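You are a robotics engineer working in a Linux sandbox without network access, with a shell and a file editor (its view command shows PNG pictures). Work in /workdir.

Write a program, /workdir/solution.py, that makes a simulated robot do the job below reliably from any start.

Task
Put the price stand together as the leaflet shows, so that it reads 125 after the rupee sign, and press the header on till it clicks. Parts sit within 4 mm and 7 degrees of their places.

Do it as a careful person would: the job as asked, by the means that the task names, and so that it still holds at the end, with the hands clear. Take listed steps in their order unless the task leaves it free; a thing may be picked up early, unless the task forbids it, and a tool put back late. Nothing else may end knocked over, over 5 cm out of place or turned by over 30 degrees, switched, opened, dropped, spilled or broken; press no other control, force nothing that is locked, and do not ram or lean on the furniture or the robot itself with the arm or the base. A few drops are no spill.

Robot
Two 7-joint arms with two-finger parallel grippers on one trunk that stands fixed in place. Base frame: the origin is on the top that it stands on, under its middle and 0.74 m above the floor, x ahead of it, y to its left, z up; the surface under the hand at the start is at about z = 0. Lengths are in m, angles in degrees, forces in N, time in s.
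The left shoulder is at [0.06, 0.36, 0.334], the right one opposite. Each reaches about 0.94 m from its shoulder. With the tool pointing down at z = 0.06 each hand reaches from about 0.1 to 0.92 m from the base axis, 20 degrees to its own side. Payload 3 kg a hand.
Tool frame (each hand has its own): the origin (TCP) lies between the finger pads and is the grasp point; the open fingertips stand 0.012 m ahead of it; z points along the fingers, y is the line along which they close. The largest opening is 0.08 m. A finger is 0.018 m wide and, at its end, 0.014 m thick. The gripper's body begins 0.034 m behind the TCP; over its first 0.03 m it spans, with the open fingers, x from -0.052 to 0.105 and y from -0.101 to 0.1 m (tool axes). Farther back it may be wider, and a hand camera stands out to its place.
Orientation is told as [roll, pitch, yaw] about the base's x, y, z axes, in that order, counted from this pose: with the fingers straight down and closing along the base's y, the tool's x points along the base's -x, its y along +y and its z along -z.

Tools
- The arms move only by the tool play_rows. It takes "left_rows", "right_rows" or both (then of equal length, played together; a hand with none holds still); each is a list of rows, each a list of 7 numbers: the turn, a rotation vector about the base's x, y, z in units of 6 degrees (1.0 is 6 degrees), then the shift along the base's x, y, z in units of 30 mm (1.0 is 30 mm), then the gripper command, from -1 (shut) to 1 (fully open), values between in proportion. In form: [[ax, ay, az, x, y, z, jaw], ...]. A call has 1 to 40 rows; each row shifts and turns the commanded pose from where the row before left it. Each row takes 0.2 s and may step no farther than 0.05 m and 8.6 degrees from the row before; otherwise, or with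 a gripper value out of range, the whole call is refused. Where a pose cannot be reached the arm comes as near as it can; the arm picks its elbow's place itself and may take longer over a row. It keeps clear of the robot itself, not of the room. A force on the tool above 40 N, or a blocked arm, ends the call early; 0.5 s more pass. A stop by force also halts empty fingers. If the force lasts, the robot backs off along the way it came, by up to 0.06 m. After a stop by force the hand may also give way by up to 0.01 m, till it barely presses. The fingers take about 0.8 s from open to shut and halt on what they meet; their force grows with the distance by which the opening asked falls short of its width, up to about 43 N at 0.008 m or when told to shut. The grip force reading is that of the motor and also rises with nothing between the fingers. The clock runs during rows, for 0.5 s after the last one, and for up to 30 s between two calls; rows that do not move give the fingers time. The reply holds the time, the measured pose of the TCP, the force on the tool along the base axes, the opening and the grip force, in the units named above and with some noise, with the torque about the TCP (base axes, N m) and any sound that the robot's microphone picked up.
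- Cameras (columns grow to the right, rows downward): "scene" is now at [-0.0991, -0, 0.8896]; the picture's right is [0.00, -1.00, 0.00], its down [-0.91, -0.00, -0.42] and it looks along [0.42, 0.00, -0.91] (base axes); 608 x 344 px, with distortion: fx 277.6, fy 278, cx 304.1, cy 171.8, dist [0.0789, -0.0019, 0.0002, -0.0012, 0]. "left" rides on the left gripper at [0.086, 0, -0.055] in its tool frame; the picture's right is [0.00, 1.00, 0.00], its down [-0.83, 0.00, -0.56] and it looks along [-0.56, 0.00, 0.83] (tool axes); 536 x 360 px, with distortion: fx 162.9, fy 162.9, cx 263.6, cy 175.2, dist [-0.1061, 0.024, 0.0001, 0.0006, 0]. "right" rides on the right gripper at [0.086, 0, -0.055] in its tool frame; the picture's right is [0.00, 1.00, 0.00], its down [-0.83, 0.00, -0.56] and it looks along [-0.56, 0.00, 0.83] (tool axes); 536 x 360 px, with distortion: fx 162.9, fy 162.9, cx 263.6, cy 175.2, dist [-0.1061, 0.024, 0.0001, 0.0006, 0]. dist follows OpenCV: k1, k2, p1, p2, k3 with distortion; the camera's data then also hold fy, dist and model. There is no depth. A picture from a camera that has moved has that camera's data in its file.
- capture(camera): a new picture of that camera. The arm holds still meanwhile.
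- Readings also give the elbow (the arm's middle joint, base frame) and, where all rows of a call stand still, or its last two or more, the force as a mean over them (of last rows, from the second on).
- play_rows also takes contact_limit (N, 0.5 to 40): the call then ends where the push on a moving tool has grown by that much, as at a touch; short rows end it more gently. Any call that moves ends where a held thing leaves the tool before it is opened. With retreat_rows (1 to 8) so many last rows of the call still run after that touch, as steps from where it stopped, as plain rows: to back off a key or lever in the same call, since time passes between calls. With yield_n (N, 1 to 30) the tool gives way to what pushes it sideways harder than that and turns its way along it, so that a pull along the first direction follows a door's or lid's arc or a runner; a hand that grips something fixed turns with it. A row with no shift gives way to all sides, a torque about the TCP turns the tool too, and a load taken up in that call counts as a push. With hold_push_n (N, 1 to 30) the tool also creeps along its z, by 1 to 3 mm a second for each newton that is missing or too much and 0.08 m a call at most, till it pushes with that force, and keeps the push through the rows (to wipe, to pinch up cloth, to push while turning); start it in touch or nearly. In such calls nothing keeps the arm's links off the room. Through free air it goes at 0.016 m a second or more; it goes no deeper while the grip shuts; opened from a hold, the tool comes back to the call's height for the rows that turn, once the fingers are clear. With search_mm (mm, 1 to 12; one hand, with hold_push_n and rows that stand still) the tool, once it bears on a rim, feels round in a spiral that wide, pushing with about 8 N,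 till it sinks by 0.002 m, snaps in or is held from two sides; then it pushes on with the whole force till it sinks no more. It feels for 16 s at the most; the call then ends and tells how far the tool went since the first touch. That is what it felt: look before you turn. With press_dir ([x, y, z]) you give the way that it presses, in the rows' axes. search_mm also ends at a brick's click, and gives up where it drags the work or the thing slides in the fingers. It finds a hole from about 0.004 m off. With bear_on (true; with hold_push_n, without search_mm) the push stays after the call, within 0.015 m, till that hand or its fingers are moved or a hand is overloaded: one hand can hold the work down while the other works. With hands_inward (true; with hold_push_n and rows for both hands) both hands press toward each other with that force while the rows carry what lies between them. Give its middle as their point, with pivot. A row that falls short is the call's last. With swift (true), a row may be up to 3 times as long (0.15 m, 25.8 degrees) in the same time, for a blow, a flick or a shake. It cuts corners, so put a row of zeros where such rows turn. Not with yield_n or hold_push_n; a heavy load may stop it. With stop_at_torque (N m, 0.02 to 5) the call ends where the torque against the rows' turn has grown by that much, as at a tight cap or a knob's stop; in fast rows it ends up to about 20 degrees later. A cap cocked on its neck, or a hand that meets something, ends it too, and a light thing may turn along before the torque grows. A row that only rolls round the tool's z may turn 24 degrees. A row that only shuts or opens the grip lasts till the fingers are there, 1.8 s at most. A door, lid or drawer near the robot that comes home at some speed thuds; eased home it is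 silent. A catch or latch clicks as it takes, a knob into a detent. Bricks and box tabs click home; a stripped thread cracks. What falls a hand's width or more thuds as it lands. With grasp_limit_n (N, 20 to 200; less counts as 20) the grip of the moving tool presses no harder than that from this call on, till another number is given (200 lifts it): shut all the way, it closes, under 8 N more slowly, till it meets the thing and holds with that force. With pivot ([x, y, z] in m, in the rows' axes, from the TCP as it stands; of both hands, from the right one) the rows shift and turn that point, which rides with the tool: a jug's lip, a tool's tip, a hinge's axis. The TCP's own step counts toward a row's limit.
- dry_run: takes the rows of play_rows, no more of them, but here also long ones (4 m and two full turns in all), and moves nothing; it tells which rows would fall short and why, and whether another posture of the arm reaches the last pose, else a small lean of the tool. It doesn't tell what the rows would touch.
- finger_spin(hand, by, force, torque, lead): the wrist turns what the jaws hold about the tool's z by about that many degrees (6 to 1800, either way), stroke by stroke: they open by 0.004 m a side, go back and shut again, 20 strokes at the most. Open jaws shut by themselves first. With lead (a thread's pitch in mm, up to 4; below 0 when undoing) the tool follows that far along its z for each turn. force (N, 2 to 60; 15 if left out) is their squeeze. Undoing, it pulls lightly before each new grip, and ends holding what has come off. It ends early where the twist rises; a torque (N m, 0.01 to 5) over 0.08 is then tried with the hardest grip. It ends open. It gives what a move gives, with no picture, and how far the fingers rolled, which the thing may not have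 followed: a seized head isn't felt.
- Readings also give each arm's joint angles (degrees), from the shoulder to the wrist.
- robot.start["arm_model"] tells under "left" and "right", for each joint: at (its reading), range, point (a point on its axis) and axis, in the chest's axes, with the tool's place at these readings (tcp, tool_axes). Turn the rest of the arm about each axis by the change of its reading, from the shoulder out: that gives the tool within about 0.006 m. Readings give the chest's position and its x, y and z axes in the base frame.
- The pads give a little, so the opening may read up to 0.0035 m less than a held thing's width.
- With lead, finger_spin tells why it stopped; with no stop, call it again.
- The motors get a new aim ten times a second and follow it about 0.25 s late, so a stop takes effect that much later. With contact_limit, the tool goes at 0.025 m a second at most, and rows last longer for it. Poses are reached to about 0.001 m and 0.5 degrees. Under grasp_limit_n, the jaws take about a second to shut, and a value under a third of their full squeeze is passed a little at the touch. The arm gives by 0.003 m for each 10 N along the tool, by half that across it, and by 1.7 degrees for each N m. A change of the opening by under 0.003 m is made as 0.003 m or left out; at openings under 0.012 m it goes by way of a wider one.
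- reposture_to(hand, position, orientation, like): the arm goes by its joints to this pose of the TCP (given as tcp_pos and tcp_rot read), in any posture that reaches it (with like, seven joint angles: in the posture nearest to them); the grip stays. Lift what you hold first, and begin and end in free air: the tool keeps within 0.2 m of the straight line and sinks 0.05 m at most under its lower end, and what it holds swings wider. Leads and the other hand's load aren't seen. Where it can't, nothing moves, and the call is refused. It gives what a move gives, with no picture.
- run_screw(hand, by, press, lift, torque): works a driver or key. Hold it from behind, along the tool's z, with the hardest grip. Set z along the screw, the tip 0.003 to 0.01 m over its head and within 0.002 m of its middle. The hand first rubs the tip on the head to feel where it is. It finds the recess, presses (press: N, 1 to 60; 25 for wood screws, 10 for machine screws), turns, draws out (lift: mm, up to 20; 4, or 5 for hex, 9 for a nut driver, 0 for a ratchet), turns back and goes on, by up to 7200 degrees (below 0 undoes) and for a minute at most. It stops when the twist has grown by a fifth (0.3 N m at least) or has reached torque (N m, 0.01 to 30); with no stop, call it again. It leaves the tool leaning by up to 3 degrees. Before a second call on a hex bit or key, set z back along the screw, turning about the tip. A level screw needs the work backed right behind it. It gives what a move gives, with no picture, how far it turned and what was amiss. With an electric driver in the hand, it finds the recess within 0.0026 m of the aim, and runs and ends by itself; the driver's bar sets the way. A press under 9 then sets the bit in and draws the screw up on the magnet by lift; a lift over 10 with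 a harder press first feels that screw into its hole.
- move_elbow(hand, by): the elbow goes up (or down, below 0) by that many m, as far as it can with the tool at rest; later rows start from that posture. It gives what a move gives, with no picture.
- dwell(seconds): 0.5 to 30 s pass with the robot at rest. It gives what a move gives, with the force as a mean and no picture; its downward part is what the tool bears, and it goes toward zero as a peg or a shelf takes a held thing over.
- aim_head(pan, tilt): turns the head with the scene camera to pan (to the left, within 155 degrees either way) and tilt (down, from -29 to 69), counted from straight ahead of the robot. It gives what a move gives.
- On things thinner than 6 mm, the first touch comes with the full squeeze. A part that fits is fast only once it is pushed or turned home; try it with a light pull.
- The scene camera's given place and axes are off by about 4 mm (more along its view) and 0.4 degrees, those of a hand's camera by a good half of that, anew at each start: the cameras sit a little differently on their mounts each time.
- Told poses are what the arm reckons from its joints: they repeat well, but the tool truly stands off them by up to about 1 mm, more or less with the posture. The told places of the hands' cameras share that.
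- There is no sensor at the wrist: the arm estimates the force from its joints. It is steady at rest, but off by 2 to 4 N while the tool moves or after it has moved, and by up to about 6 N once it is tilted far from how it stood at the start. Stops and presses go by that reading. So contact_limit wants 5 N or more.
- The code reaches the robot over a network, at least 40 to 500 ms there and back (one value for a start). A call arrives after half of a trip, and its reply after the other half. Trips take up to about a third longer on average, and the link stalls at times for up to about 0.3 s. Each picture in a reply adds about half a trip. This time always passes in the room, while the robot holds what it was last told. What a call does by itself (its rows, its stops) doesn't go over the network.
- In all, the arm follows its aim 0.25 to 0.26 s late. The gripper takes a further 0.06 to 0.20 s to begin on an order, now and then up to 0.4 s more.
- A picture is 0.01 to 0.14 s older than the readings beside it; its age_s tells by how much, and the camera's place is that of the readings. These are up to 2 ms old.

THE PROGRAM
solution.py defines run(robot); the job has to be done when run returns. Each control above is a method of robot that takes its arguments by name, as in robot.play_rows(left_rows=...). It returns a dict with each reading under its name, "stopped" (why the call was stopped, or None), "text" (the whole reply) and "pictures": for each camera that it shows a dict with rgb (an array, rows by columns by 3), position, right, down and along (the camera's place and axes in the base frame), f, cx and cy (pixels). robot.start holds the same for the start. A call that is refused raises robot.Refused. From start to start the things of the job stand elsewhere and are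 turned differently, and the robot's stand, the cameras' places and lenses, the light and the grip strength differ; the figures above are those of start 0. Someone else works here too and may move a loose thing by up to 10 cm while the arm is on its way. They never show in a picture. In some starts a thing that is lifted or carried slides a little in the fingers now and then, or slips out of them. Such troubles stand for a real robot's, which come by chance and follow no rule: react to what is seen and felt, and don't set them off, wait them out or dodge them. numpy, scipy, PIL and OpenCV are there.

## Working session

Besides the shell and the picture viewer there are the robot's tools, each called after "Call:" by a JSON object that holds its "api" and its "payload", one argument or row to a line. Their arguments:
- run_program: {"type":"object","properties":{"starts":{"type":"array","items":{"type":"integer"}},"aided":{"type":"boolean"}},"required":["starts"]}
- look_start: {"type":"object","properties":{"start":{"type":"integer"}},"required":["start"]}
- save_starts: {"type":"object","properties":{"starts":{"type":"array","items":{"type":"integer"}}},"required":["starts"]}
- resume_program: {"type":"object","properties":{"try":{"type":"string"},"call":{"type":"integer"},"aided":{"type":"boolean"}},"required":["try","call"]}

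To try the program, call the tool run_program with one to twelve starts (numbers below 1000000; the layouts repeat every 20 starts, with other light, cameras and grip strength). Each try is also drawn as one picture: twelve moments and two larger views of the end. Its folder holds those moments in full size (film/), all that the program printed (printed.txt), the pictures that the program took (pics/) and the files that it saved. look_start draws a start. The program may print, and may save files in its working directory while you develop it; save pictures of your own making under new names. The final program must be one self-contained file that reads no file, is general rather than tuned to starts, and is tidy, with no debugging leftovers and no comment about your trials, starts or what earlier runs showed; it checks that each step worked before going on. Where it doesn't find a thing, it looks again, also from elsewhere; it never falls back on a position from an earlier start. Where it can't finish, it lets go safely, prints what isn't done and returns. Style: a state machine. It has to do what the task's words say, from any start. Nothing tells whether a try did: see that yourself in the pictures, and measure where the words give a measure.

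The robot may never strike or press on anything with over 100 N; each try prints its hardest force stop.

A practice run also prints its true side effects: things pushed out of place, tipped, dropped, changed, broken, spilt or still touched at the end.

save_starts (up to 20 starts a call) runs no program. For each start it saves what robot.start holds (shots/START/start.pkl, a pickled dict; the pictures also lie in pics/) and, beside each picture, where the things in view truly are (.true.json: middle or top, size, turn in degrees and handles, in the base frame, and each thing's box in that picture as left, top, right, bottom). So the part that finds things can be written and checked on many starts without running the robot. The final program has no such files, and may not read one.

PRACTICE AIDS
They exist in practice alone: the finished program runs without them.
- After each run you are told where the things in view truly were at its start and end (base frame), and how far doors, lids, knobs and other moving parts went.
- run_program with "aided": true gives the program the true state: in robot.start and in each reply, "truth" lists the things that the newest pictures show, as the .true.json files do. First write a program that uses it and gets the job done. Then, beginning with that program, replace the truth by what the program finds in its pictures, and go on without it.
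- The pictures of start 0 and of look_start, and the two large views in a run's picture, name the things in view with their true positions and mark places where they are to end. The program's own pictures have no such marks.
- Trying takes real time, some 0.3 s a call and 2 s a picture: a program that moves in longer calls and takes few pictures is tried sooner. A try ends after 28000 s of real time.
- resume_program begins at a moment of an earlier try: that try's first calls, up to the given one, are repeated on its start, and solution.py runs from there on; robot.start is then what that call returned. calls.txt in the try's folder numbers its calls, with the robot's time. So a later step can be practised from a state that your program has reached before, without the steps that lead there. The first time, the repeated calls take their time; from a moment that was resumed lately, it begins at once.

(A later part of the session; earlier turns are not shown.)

```bash
cd /workdir && cat dev/p5_job.py | sed -n 520,910p
```

```text
                    self.slid[root] = self.slid[root] + moved
                    self.dead_ends.clear()
                    self.let_go(kind)
                return True
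        return False

    def push_down(self, stages, force):
        """Along the seat's axis, by stages of (length, step), till the force has grown by so much."""
        down, rows = -self.kind.place()[:3, 2], []
        for length, step in stages:
            count = max(1, int(np.ceil(length / step)))
            rows += [self.arm.row(np.r_[down * max(length, 0) / count, 0, 0, 0])] * count
        self.arm.play(rows, contact_limit=force)

    def draw_out(self):
        """Lift the held part along the seat's axis till it is well over the rim."""
        length = self.kind.depth + 0.02 - self.height_over_seat()
        self.arm.go(shifted(self.arm.pose, length * self.kind.place()[:3, 2]), step=0.005)

    # ---- the states; each returns the next

    def begin(self):
        self.arm.draw_in()
        self.idle.park()
        self.arm.reach_in()
        return self.survey

    def swap_arms(self):
        self.count("changing hands", 6)
        self.rise()
        self.arm.park()
        self.arm, self.idle = self.idle, self.arm
        self.arm.reach_in()
        return self.survey

    def survey(self):
        """Find the foot and the holder that is needed next, from further look-outs if need be."""
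        self.count("looking round", 14)
        self.rise()
        needed = [self.foot] + ([] if self.load() or self.astray() else [self.source()])
        if not self.load():
            self.arm.set_opening(0.08)
        self.views = []
        across = -self.arm.sign
        for look_outs in LOOK_OUTS:
            self.look(*[hand_pose((x, 0.03 + across * y, TRAVEL + 0.02), across * yaw) for x, y, yaw in look_outs])
            if self.track(*needed):
                for root in self.roots:
                    if not root.known():
                        self.locate(root)
                return self.carry if self.load() else self.choose
        if self.load():
            raise Trouble("the foot was not found")
        return self.swap_arms

    def read_tiles(self):
        """Tell the tiles in the holder apart."""
        self.count("reading the tiles", 4)
        scores = self.signs_on(self.tiles)
        if scores is None:
            return self.swap_arms
        names = {list(SIGNS)[sign]: self.tiles[row] for row, sign in zip(*linear_sum_assignment(-scores))
                 if scores[row, sign] > 0.6}
        if any(name not in names for name in POCKETS):
            return self.survey
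        for name, tile in names.items():
            tile.name = name
        self.parts.update(names)
        return self.choose

    def arrange(self):
        """Move the bare foot if some part could not be brought to it where it stands."""
        blocked = (self.outlook(ORDER) == NO_WAY).sum() if self.todo == ORDER else 0
        if blocked and self.count("placing the foot", 12) < 7:
            shifts = [shift for costs, shift in self.rated_shifts(self.foot, ORDER)
                      if (costs == NO_WAY).sum() < blocked]
            if shifts:
                return self.survey if any(self.shift_thing(self.foot, shift) for shift in shifts[:3]) else self.swap_arms
        self.arranged_for = self.foot.pose()
        return self.choose

    def choose(self):
        """Settle on an arm and a grip for the next part."""
        if not self.tiles_read():
            return self.read_tiles
        if self.arranged_for is None or distance(self.arranged_for, self.foot.pose()) > 0.01:
            return self.arrange
        if not self.source().known():
            return self.search if self.astray() else self.swap_arms
        self.count("planning", 24)
        self.rise()
        ways = [(self.kind, self.pick)] + [(LYING[self.todo[0]], self.take_up)] * self.astray()
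        for kind, state in ways:
            own, other = (NO_WAY if (arm, kind) in self.dead_ends else self.least_cost(arm, self.part, kind)
                          for arm in (self.arm, self.idle))
            if other < NO_WAY and (own == NO_WAY or other + 1.2 < own):
                return self.swap_arms
            self.plan = self.first_in_reach(self.part, kind) if own < NO_WAY else None
            if self.plan:
                return state
            self.dead_ends.add((self.arm, kind))
            if other < NO_WAY:
                return self.swap_arms
        return self.drag if self.astray() else self.make_room

    def make_room(self):
        """Slide the holder a little, to where an arm can take the next part."""
        self.count("making room", 6)
        holder, name = self.source(), self.todo[0]
        for_other_arm = []
        for _, shift in self.rated_shifts(holder, [name])[:12]:
            with unchanged([holder]):
                holder.put(None, shifted(holder.pose(), 0.85 * shift), ON_TABLE)
                helps = self.first_in_reach(self.part, self.kind) is not None
                if self.least_cost(self.idle, self.part, self.kind) < NO_WAY:
                    for_other_arm.append(shift)
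            if helps and self.shift_thing(holder, shift):
                return self.survey
        if not for_other_arm:
            raise Trouble("no arm can reach the next part")
        return self.survey if self.idle.parked and self.shift_thing(holder, for_other_arm[0]) else self.swap_arms

    def pick(self):
        """Grip the part from above: in its holder, where it has landed or, to press it again, in its seat."""
        attempt, astray = self.count("picking up", 8), self.astray()
        seated = self.part.parent is self.kind.carrier
        if not self.take_hold(self.part, self.kind, self.plan):
            return self.search if astray or (attempt % 2 == 0 and not seated) else self.survey
        self.count_as_held()
        if seated:
            return self.press
        self.note_grip(astray)
        self.arm.go(shifted(self.arm.pose, (0, 0, 0.025)), step=0.005)
        return self.carry

    def carry(self):
        self.rise()
        seated = self.over_seat(0)
        if not self.arm.can_follow(self.gate(seated), seated):
            return self.put_back
        self.arm.go(self.gate(seated), step=0.025)
        self.views = []
        self.look()
        return self.align if self.still_there(self.foot) else self.survey

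    def align(self):
        """Look at the part and its seat together: from both sides, then from just over the rim."""
        self.count("lining up", 2 * len(AIMS))
        mouth = self.kind.depth
        for height, aside in ((0.03, 0.03), (0.022, -0.03)):
            self.look(self.clear_of(self.over_seat(mouth + height, aside)))
            if not self.still_there(self.foot):
                return self.survey
        self.arm.go(self.clear_of(self.over_seat(mouth + 0.022)))
        free = self.arm.move(self.over_seat(mouth + 0.007), step=0.004, contact_limit=6)
        self.look()
        if not self.still_there(self.foot):
            return self.survey
        if free and len(self.views) >= 3:
            return self.insert
        self.draw_out()
        return self.align

    def insert(self):
        """Feed the part in gently. If it lands on the rim, look again and try the next aim."""
        mouth, attempt = self.kind.depth, self.count("fitting the part", len(AIMS))
        goal = self.over_seat(mouth + 0.003, *AIMS[attempt - 1])
        self.arm.sounds.clear()
        if self.home_in(goal, self.part.in_parent()[:3, 3], 0.25 * MM):
            self.push_down([(0.008, 0.001), (mouth - 0.008, 0.003), (0.009, 0.001)], 6)
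        if self.todo[0] == "stem" and abs(self.height_over_seat() - mouth) < 0.004:
            self.arm.play([self.arm.row(np.zeros(6))] * 3, hold_push_n=10, search_mm=3, press_dir=[0, 0, -1])
        if self.height_over_seat() > 2.5 * MM:
            self.views = []
            self.look()
        if self.height_over_seat() < mouth - 0.005:
            return self.press
        self.draw_out()
        return self.align

    def press(self):
        """Push the part home: the header till it clicks, the others till they stand on the floor of their seats."""
        clips = self.todo[0] == "header"

        def home():
            if clips:
                return any("snap" in sound or "click" in sound for sound in self.arm.sounds)
            return self.height_over_seat() < 2.5 * MM

        for k, force in enumerate(self.kind.pushes):
            if not home() or (k == 0 and self.part not in self.tiles):
                self.push_down([(max(self.height_over_seat(), 0) + 0.004 + 0.0005 * force, 0.001)], force)
        self.pressed_home = home() or (clips and self.height_over_seat() < 1.0 * MM)
        if self.pressed_home:
            return self.release
        self.draw_out()
        self.views = []
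        return self.align

    def release(self):
        self.let_go(self.kind)
        return self.check

    def check(self):
        """See that the part sits in its place."""
        part, kind = self.part, self.kind
        part.put(kind.carrier, kind.seat, IN_POCKET if part in self.tiles else IN_SOCKET)
        self.arm.set_opening(0.07)
        start, front = self.arm.pose, kind.place()[:3, 0]
        self.views = []
        self.look(*[self.clear_of(shifted(start, aside * front)) for aside in (0.035, -0.04)])
        if not self.track(self.foot):
            self.look(self.gate(start))
            if not self.track(self.foot):
                raise Trouble("the stand is no longer in view")
        rises = np.arange(-2, kind.depth / MM + 5, 0.5) * MM
        scores = sum(scan(view, part, self.scene(), kind.seat, -rises)[0] for view in self.views) / len(self.views)
        rise = rises[np.argmax(scores + 0.08 * (rises < 1.5 * MM))]
        part.put(kind.carrier, kind.seat @ pose((0, 0, rise * (rise > 2.5 * MM))), part.play)
        self.track(self.foot)
        if support(self.views, part, self.scene()) < part.least_support:
            return self.search
        if rise > 2.5 * MM or not self.pressed_home:
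            self.plan.turn_from = self.plan.turn_to
            return self.pick
        self.todo.pop(0)
        self.dead_ends.clear()
        return self.choose if self.todo else self.finish

    def lost(self):
        """The part has left the fingers: it may have sunk into its seat, or else it has fallen."""
        self.count("holding on to the part", 4)
        place = self.part.pose()
        self.part.put(None, place, ASTRAY)
        self.let_go(self.kind)
        return self.check if norm((inv(self.kind.place()) @ place)[:2, 3]) < 0.004 else self.search

    def search(self):
        """Look all round for a part that has fallen or is not where it should be."""
        attempt, part = self.count("finding the part", 8), self.part
        if part.known():
            self.last_seen = part.pose()
        part.put(None, None, ASTRAY)
        self.dead_ends.clear()
        self.arm.set_opening(0.08)
        self.rise()
        scatter, aside = SEARCHES[(attempt - 1) % len(SEARCHES)]
        tools = self.circle(self.last_seen[:3, 3] + aside)
        if len(tools) < 3:
            return self.swap_arms
        self.views = []
        self.look(self.gate(tools[0]), *tools)
        self.rise()
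        for root in self.roots:
            if root.known() and norm(difference(root.pose(), self.last_seen)[:2]) < 0.2:
                self.track(root)
        part.put(*self.homes[part])
        at_home = trial(self.views, part, self.scene(), part.seat, part.play, (2, 1.5))[0] if part.known() else 0
        if at_home < 0.8:
            part.put(None, None, ASTRAY)
            quality, place = find_fallen(self.views, part, self.scene(), self.last_seen, scatter)
            if at_home > max(part.least_support + 0.12, quality - 0.12):
                part.put(*self.homes[part])
            elif quality > part.least_support + 0.15:
                part.put(None, place, ASTRAY, part.middle[:3, 3])
        return self.choose

    def drag(self):
        """No grip is in reach where the fallen part lies: press the shut fingers on it and draw it out."""
        self.count("dragging the fallen part", 6)
        part = self.part
        paths = itertools.islice(self.ways_to_drag(), 30)
        path = next((path for path in paths if self.arm.can_follow(self.gate(path[0]), *path)), None)
        if path is None:
            return self.swap_arms
        plan, shift = Plan(inv(part.pose()) @ path[0], 0, 0, 0), difference(*path)[:3]
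        if self.look_down(part, self.kind, plan):
            self.arm.grip(0)
            self.arm.move(plan.above(part, 0.015), step=0.005, contact_limit=8)
            if not self.arm.move(plan.above(part, -0.005), step=0.001, contact_limit=6):
                self.arm.move(shifted(self.arm.pose, shift), step=0.003, contact_limit=12)
                part.put(None, shifted(part.pose(), shift), ASTRAY)
                self.counts.pop((len(self.todo), "finding the part"), None)
            self.arm.go(shifted(self.arm.pose, (0, 0, 0.04)), step=0.01)
        return self.search

    def take_up(self):
        """Grip the lying part from the side and hold it out, upright, to the other hand."""
        self.count("taking up the fallen part", 6)
        if not self.take_hold(self.part, LYING[self.todo[0]], self.plan):
            return self.search
        self.count_as_held()
        self.taken_up = self.arm.pose, self.plan.grip, self.gripped
        self.arm.go(shifted(self.arm.pose, (0, 0, 0.025)), step=0.005)
        self.rise()
        self.arm.draw_in()
        self.arm.go(*self.arm.offering(self.plan.grip))
        self.hold_out(self.arm.pose, self.gripped, self.arm.width)
        self.arm, self.idle = self.idle, self.arm
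        self.arm.unpark()
        self.rise()
        return self.take_over

    def take_over(self):
        """Take the part from the other hand. A tile that lay on its face may turn out to be upside down."""
        part, (picked_at, grip, gripped) = self.part, self.taken_up
        if part in self.tiles and grip[0, 2] < 0:
            scores = self.signs_on([part])
            if scores is not None and scores[0, list(SIGNS).index(part.name)] < 0.6:
                self.taken_up = picked_at, grip, gripped @ part.middle @ pose(roll=180) @ inv(part.middle)
                return self.lay_back
        self.plan = self.first_in_reach(part, self.kind)
        if not (self.plan and any(self.take_hold(part, self.kind, self.plan) for _ in range(2))):
            return self.lay_back
        self.count_as_held()
        self.idle.laden, self.other_hand = False, []
        self.idle.grip(self.idle.width + 0.02)
        self.idle.go(self.idle.pose @ pose((0, 0, -0.09)), step=0.015)
        self.idle.go(self.idle.offering(grip)[0])
        self.idle.park()
        self.note_grip(True)
        return self.carry

    def lay_back(self):
        """The hand that holds the part out lays it down where it took it."""
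        picked_at, grip, gripped = self.taken_up
        self.rise()
        self.arm.park()
        self.arm, self.idle, self.other_hand = self.idle, self.arm, []
        self.part.put(self.arm, gripped, IN_FINGERS)
        self.arm.go(self.arm.offering(grip)[0], self.gate(picked_at), shifted(picked_at, (0, 0, 0.025)))
        self.arm.move(picked_at, step=0.003, contact_limit=6)
        self.part.put(None, self.part.pose(), ASTRAY, self.part.middle[:3, 3])
        self.let_go(LYING[self.todo[0]])
        return self.choose

    def back_off(self):
        self.count("getting clear", 3)
        self.arm.move(shifted(self.arm.pose, (0, 0, 0.03)), step=0.01)
        return self.lay_back if self.other_hand else self.survey

    def put_back(self):
        """Stand the held part back in its holder."""
        holder, seat, play = self.homes[self.part]
        tools = [holder.pose() @ seat @ self.plan.turn_from @ pose((*aim, 0)) @ inv(self.part.in_parent())
                 for aim in AIMS[:9]]
        self.rise()
        self.arm.go(self.gate(tools[0]))
        for tool in tools:
            self.arm.go(shifted(tool, (0, 0, 0.03)))
            self.arm.move(shifted(tool, (0, 0, -0.003)), step=0.003, contact_limit=6)
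            if self.arm.pose[2, 3] < tool[2, 3] + 0.003:
                break
        self.part.put(holder, seat, play)
        self.let_go(self.kind)
        return self.survey

    def give_up(self):
        if self.other_hand:
            self.lay_back()
        elif self.load():
            self.put_back()
        self.rise()

    def finish(self):
        """Read the stand from the front, and leave it with the hands clear."""
        self.rise()
        scores = self.signs_on([self.parts[name] for name in POCKETS])
        if scores is not None:
            print("The stand reads:", " ".join(list(SIGNS)[row.argmax()] if row.max() > 0.5 else "?" for row in scores))


def run(robot):
    job = Job(robot)
    state, failed = job.begin, False
    while state:
        try:
            state = state()
        except (Slipped, Bumped, Trouble, robot.Refused) as trouble:
            if failed or not job.todo:
                return
            if isinstance(trouble, Slipped):
                state = job.lost
            elif isinstance(trouble, Bumped):
                state = job.back_off
            else:
                print(f"Not done: {', '.join(job.todo)} ({trouble})")
                state, failed = job.give_up, True
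```

```bash
cd /workdir && cat dev/p1_geo.py dev/p2_arm.py dev/p3_model.py
```

```text
"""Put the price stand together: stem, frame, the tiles for "rupee 1 2 5", then the header.

The hand cameras find the foot and the two holders by colour. Box models of the parts are
then fitted to the edges in the pictures, the held part and its seat together, and the part
is fed in under a force limit. The state machine in Job checks every step.
"""
import contextlib
import itertools

import cv2
import numpy as np
from numpy.linalg import inv, norm
from scipy.optimize import linear_sum_assignment
from scipy.spatial.transform import Rotation

MM = 0.001
DEG = np.pi / 180


# ---------------------------------------------------------------- poses (4 x 4 matrices)

def pose(at=(0, 0, 0), yaw=0.0, pitch=0.0, roll=0.0):
    matrix = np.eye(4)
    matrix[:3, :3] = Rotation.from_euler("xyz", [roll, pitch, yaw], degrees=True).as_matrix()
    matrix[:3, 3] = at
    return matrix


FINGERS_DOWN = np.diag([-1.0, 1.0, -1.0, 1.0])


def hand_pose(at, yaw, lean=0.0):
    """Fingers down; a positive lean tips the hand toward the side of its camera."""
    return pose(at, yaw, -lean) @ FINGERS_DOWN


def nudge(change):
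    """The pose for a shift and a rotation vector."""
    matrix = np.eye(4)
    matrix[:3, :3] = cv2.Rodrigues(np.asarray(change[3:], float))[0]
    matrix[:3, 3] = change[:3]
    return matrix


def shifted(matrix, by):
    return pose(by) @ matrix


def raised(matrix, height):
    """The same pose, at this height at least."""
    return shifted(matrix, (0, 0, max(0.0, height - matrix[2, 3])))


def difference(start, goal):
    """Shift and rotation vector from one pose to another, in the base's axes."""
    turn = Rotation.from_matrix(goal[:3, :3] @ start[:3, :3].T).as_rotvec()
    return np.r_[goal[:3, 3] - start[:3, 3], turn]


def distance(start, goal):
    return norm(goal[:3, 3] - start[:3, 3])


def advanced(matrix, change):
    result = nudge(np.r_[0, 0, 0, change[3:]]) @ matrix
    result[:3, 3] = matrix[:3, 3] + change[:3]
    return result


def carry(matrix, points):
    return np.asarray(points) @ matrix[:3, :3].T + matrix[:3, 3]


def heading(matrix):
    """The turn about the vertical that is left when the tilt is taken out."""
    return np.degrees(np.arctan2(matrix[1, 0] - matrix[0, 1], matrix[0, 0] + matrix[1, 1]))


def tilt(tool):
    """How far the fingers are from pointing down."""
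    return np.degrees(np.arccos(np.clip(-tool[2, 2], -1, 1)))


def wrap(angle, period=360.0):
    return (angle + period / 2) % period - period / 2


def spread(x, y, z, roll, pitch, yaw):
    """Standard deviations of a pose, given in millimetres and degrees."""
    return np.array([x * MM, y * MM, z * MM, roll * DEG, pitch * DEG, yaw * DEG])


# ---------------------------------------------------------------- the arms

TRAVEL = 0.30       # height of the TCP between places
OFFER = 0.37        # height at which one hand holds a part out to the other
MOUNT_SPREAD = spread(2.5, 2.5, 4.0, 0.3, 0.3, 0.3)


class Trouble(Exception):
    """The job cannot go on."""


class Bumped(Exception):
    """The arm was stopped where nothing should have been in its way."""


class Slipped(Exception):
    """The part has left the fingers."""


def camera_pose(picture):
    matrix = pose(picture["position"])
    axes = np.array([picture["right"], picture["down"], picture["along"]]).T
    matrix[:3, :3] = Rotation.from_matrix(axes).as_matrix()
    return matrix


class Arm:
    """One arm with its gripper and its camera."""

    def __init__(self, robot, side):
        self.robot, self.side = robot, side
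        self.sign = 1 if side == "left" else -1
        self.shoulder = np.add(robot.start["chest position"], robot.start["arm_model"][side]["point"][1])
        self.sounds = []
        self.note(robot.start)
        self.jaw = 1.0
        self.parked = self.laden = False
        self.told_mount = inv(self.pose) @ camera_pose(robot.start["pictures"][side])
        self.mount_error = np.zeros(6)
        self.mount_doubt = np.diag(MOUNT_SPREAD ** 2)

    def note(self, reply):
        roll, pitch, yaw = reply[self.side + "_tcp_rot"]
        self.pose = pose(reply[self.side + "_tcp_pos"], yaw, pitch, roll) @ FINGERS_DOWN
        self.width = reply[self.side + "_width"]
        self.force = np.array(reply[self.side + "_contact_force"])
        self.stopped = reply["stopped"]
        self.sounds += [line for line in reply["text"].splitlines() if line.startswith("heard")]

    def row(self, change):
        return [float(v) for v in np.r_[change[3:] / (6 * DEG), change[:3] / 0.03, self.jaw]]

    def rows_through(self, goals, step, turn):
        """Rows along straight lines through these poses, no longer than step and turn."""
        rows, start = [], self.pose
        for goal in goals:
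            stops, swing = [start, goal], self.wound(goal) - self.wound(start)
            if abs(swing) > 150:        # the short way round may lead past the wrist's stop
                stops.insert(1, advanced(start, np.r_[difference(start, goal)[:3], 0, 0, swing * DEG] / 2))
            for change in map(difference, stops, stops[1:]):
                count = int(np.ceil(max(norm(change[:3]) / step, norm(change[3:]) / (turn * DEG), 1e-3)))
                rows += [self.row(change / count)] * count
            start = goal
        return rows

    def play(self, rows, **options):
        """False if the arm was stopped."""
        for first in range(0, len(rows), 40):
            self.note(self.robot.play_rows(**{self.side + "_rows": rows[first:first + 40]}, **options))
            if self.laden and (self.width < 0.002 or "left the tool" in str(self.stopped)):
                raise Slipped()
            if self.stopped:
                return False
        return True

    def move(self, *goals, step=0.035, turn=7.0, **options):
        """Go through these poses. False if the arm was stopped."""
        return self.play(self.rows_through(goals, step, turn), **options)

    def go(self, *goals, **options):
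        """Go through free air."""
        if not self.move(*goals, **options):
            raise Bumped(self.stopped)

    def can_follow(self, *goals):
        rows = self.rows_through(goals, 0.05, 15.0)
        if len(rows) > 40:
            rows = self.rows_through(goals, 0.15, 40.0)
        try:
            return "every row is in reach" in self.robot.dry_run(**{self.side + "_rows": rows})["text"]
        except self.robot.Refused:
            return False

    def set_opening(self, width):
        self.jaw = float(np.clip(width / 0.04 - 1, -1, 1))

    def grip(self, width):
        self.set_opening(width)
        for _ in range(2):
            if self.play([self.row(np.zeros(6))]):
                break

    def bearing(self, at):
        return np.degrees(np.arctan2(at[1] - self.shoulder[1], at[0] - self.shoulder[0]))

    def wrist_turn(self, tool):
        """About where the last joint stands with the elbow up."""
        return self.sign * wrap(heading(tool @ FINGERS_DOWN) - self.bearing(tool[:3, 3]))

    def wound(self, tool):
        """The hand's heading as the sum of the turns of shoulder and wrist."""
        return self.bearing(tool[:3, 3]) + self.sign * self.wrist_turn(tool)

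    def strain(self, tool):
        """0 for a pose in the middle of the arm's range, 1 and more where it cannot be held."""
        flange = tool[:3, 3] - 0.207 * tool[:3, 2] - self.shoulder
        outward = flange - tool[:3, 2] * (flange @ tool[:3, 2])
        stretch = norm(flange - 0.088 * outward / norm(outward))
        return max(abs(stretch - 0.468) / 0.235, abs(self.wrist_turn(tool) + 20) / 130)

    def swing(self, bearing, radius, height):
        """Turn the whole arm about its shoulder, with the elbow up; a positive bearing is to its own side."""
        at = carry(pose((*self.shoulder[:2], height), self.sign * bearing), (radius, 0, 0))
        like = [-bearing, -36 + 230 * (radius - 0.36), 0, 140, 0, 65, 0]
        self.note(self.robot.reposture_to(hand=self.side, position=at.tolist(),
                                          orientation=[0, 0, self.sign * bearing], like=like))
        if self.stopped:
            raise Bumped(self.stopped)

    def draw_in(self):
        """Up and toward the shoulder, away from whatever stands behind the work."""
        outward = self.pose[:3, 3] - self.shoulder
        outward[2] = 0
        high = shifted(raised(self.pose, 0.38), -0.02 * outward / norm(outward))
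        near = shifted(high, -(norm(outward) - 0.40) * outward / norm(outward))
        self.go(high, near)

    def park(self):
        if not self.parked:
            self.draw_in()
            for bearing, radius, height in ((0, 0.36, 0.38), (65, 0.36, 0.38), (134, 0.46, 0.33)):
                self.swing(bearing, radius, height)
            self.parked = True

    def unpark(self):
        for bearing in (65, 0) if self.parked else ():
            self.swing(bearing, 0.36, 0.38)
        self.parked = False

    def reach_in(self):
        """Bring the hand over the work."""
        self.unpark()
        self.swing(-55, 0.42, 0.36)

    def offering(self, grip):
        """For a part with this grip on its side: a pose ahead of the shoulder, and one that holds it out."""
        turn = pose(yaw=-np.degrees(np.arctan2(grip[1, 2], grip[0, 2]))) @ shifted(grip, -grip[:3, 3])
        across, slant = (60, 35) if abs(grip[2, 1]) > 0.5 else (90, 0)      # the wrist cannot roll all round
        return (pose((0.42, 0.36 * self.sign, OFFER), -across * self.sign, 90) @ turn,
                pose((0.40, 0.04 * self.sign, OFFER), -across * self.sign, slant) @ turn)


# ---------------------------------------------------------------- the things, as boxes
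# A thing's origin is the middle of its underside; its front faces -x. Boxes are in
# millimetres: (x from, x to, y from, y to, z from, z to).

ON_TABLE = spread(15, 15, 1.0, 0.15, 0.15, 5.0)
ASTRAY = spread(3, 3, 3, 4.0, 4.0, 4.0)
HELD_OUT = spread(1.5, 1.5, 1.5, 1.5, 1.5, 1.5)
IN_HOLDER = spread(0.5, 0.5, 0.2, 0.15, 0.4, 0.7)
ON_RIB = spread(0.5, 4.0, 0.2, 0.15, 0.4, 0.7)
IN_SOCKET = spread(0.4, 0.4, 0.3, 1.0, 0.7, 2.0)
IN_POCKET = spread(0.5, 0.5, 0.3, 0.3, 1.0, 1.0)
JUST_GRIPPED = spread(0.2, 1.0, 0.3, 0.1, 0.3, 0.3)
IN_FINGERS = spread(0.2, 0.5, 1.5, 0.3, 0.3, 0.3)
LOOSELY_KNOWN = spread(0.2, 1.5, 2.0, 2.0, 0.3, 0.3)


CORNERS = np.array(list(itertools.product((0, 1), repeat=3)))
EDGES = np.array([(a, b) for a in range(8) for b in range(a) if np.abs(CORNERS[a] - CORNERS[b]).sum() == 1])


def corners(boxes):
    return boxes[:, np.arange(3), CORNERS]


def block(depth, width, bottom, top):
    return [(-depth / 2, depth / 2, -width / 2, width / 2, bottom, top)]


def mirrored(*boxes):
    return list(boxes) + [(a, b, -d, -c, e, f) for a, b, c, d, e, f in boxes]


def socket(outer, bottom, top):
    far, near = outer / 2, 10.35
    return ([(-far, -near, -far, far, bottom, top), (near, far, -far, far, bottom, top)]
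            + mirrored((-near, near, near, far, bottom, top)))


class Body:
    """A rigid thing. Its pose is its seat in a parent (a body, an arm or the table) and a fitted error."""

    def __init__(self, name, rounding=0.0, hull=None, **boxes_by_colour):
        self.name = name
        self.colours = [colour for colour, boxes in boxes_by_colour.items() for _ in boxes]
        self.boxes = np.vstack(list(boxes_by_colour.values())).reshape(-1, 3, 2) * MM
        self.hull = self.boxes if hull is None else np.reshape(hull, (-1, 3, 2)) * MM
        self.height = self.boxes[:, 2, 1].max()
        self.rounding = np.broadcast_to(rounding, len(self.boxes)) * MM       # of each box's edges
        self.middle = pose((0, 0, self.height / 2))
        self.least_support = 0.32 if "metal" in self.colours else 0.52      # metal mirrors what is behind it
        self.put(None, None, ON_TABLE)

    def put(self, parent, seat, play, pivot=(0, 0, 0)):
        self.parent, self.seat, self.play = parent, seat, play
        self.pivot = pose(pivot)
        self.error = np.zeros(6)

    def chain(self):
        """This body and those that carry it."""
        return [self] + (self.parent.chain() if isinstance(self.parent, Body) else [])

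    def known(self):
        return all(body.seat is not None for body in self.chain())

    def held(self):
        return isinstance(self.parent, Arm)

    def in_parent(self):
        return self.seat @ self.pivot @ nudge(self.error) @ inv(self.pivot)

    def pose(self, tool=None):
        if self.held():
            return (self.parent.pose if tool is None else tool) @ self.in_parent()
        return self.in_parent() if self.parent is None else self.parent.pose() @ self.in_parent()


@contextlib.contextmanager
def unchanged(things):
    """Try something out: afterwards these things are as they were."""
    kept = [dict(vars(thing)) for thing in things]
    try:
        yield
    finally:
        for thing, state in zip(things, kept):
            vars(thing).update(state)


def make_foot():
    return Body("foot", (5.5, 0, 0, 0, 0), dark=block(125.4, 125.4, 0, 14.6) + socket(33.6, 14.6, 45.5))


def make_stem():
    return Body("stem", 0.9, metal=block(19.6, 19.6, 0, 84.7))


def make_frame():
    plates = [(3, 7, -99, 99, 20.3, 78), (-7, 3, -99, 99, 20.3, 29), (-7, -3, -99, 99, 29, 33)]
    walls = block(6, 3.3, 29, 78) + mirrored((-3, 3, 46.55, 49.85, 29, 78), (-3, 3, 94.8, 99, 29, 78))
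    lips = [(-7, -3, -5.5, 5.5, 33, 78)] + mirrored((-7, -3, 42.7, 53.7, 33, 78), (-7, -3, 90.9, 99, 33, 78))
    return Body("frame", 0.9, block(14, 198, 20.3, 78) + block(30, 30, 0, 20),
                red=plates + walls + lips + socket(30, 0, 20))


def make_header():
    return Body("header", 0.9, red=block(14, 197.8, 0, 25.3), yellow=block(4, 169.8, 25.3, 70.1))


def make_tile(name):
    return Body(name, white=block(4.8, 43.7, 0, 69.9))


def make_board():
    return Body("parts holder", wood=block(190.2, 219.8, 0, 17.9))


def make_rack():
    return Body("tile holder", wood=[(-69.8, 0, -99.8, 99.8, 0, 16.8), (0, 69.8, -99.8, 99.8, 0, 39)])


def make_fingers(opening):
    inner = opening / 2 / MM
    return Body("fingers", robot=mirrored((-10, 10, inner - 0.5, inner + 15.5, -13, 12),
                                          (-11, 11, inner, inner + 22, -40, -6),
                                          (-12, 12, inner, inner + 28, -40, -14)))


def make_hand():
    return Body("hand", grey=[(-33, 33, -101, 101, -130, -34), (-52, 105, -30, 30, -100, -34)])


HAND = make_hand()
LEAFLET = Body("leaflet", white=[(0, 50, -1000, 1000, 0, 297)])
TABLE_TOP = Body("table", table=block(4000, 4000, -100, 0))
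MAST = Body("mast", robot=block(110, 110, 0, 60) + block(90, 70, 60, 140) + block(50, 50, 140, 900))
ARM_BASE = Body("arm's base", robot=[(-150, 75, -75, 75, 0, 140), (-150, 30, -100, 100, 0, 140)])

BOARD_SEATS = {"stem": (-0.0681, 0, 0.006), "header": (-0.0102, 0, 0.018), "frame": (0.0648, 0, 0.018)}
RACK_SEATS = [(x, y, z) for x, z in ((-0.035, 0.008), (0.035, 0.030)) for y in (0.064, 0.0, -0.064)]
POCKETS = {"rupee": 0.0727, "1": 0.0242, "2": -0.0242, "5": -0.0727}


def cast(origin, rays, solids):
    """What the rays meet first among (pose, boxes) solids: ray length, running box number, face normal."""
    nearest, number, normal = np.full(len(rays), np.inf), np.full(len(rays), -1), np.zeros((len(rays), 3))
    each, first = np.arange(len(rays)), 0
    for place, boxes in solids:
        local = rays @ place[:3, :3] + 1e-12
        cuts = (boxes - carry(inv(place), origin)[:, None])[None] / local[:, None, :, None]
        enters, leaves = np.minimum(cuts[..., 0], cuts[..., 1]), np.maximum(cuts[..., 0], cuts[..., 1])
        length = enters.max(2)
        length[(length > leaves.min(2)) | (length <= 0)] = np.inf
        box = length.argmin(1)
        axis = enters[each, box].argmax(1)
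        closer = length[each, box] < nearest
        nearest[closer] = length[each, box][closer]
        number[closer] = first + box[closer]
        normal[closer] = (-np.sign(local[each, axis])[:, None] * place[:3, :3].T[axis])[closer]
        first += len(boxes)
    return nearest, number, normal


def gap(body, place, other, other_place):
    """The widest slab that parts two bodies along one of their axes; below 0 where they meet."""
    axes = np.vstack([place[:3, :3].T, other_place[:3, :3].T])
    spans = []
    for thing, where in ((body, place), (other, other_place)):
        half = np.diff(thing.boxes, axis=2)[..., 0] / 2
        spans.append((carry(where, thing.boxes.mean(2)) @ axes.T, half @ np.abs(axes @ where[:3, :3]).T))
    (middle, reach), (other_middle, other_reach) = spans
    return (np.abs(middle[:, None] - other_middle) - reach[:, None] - other_reach).max(2).min()
```

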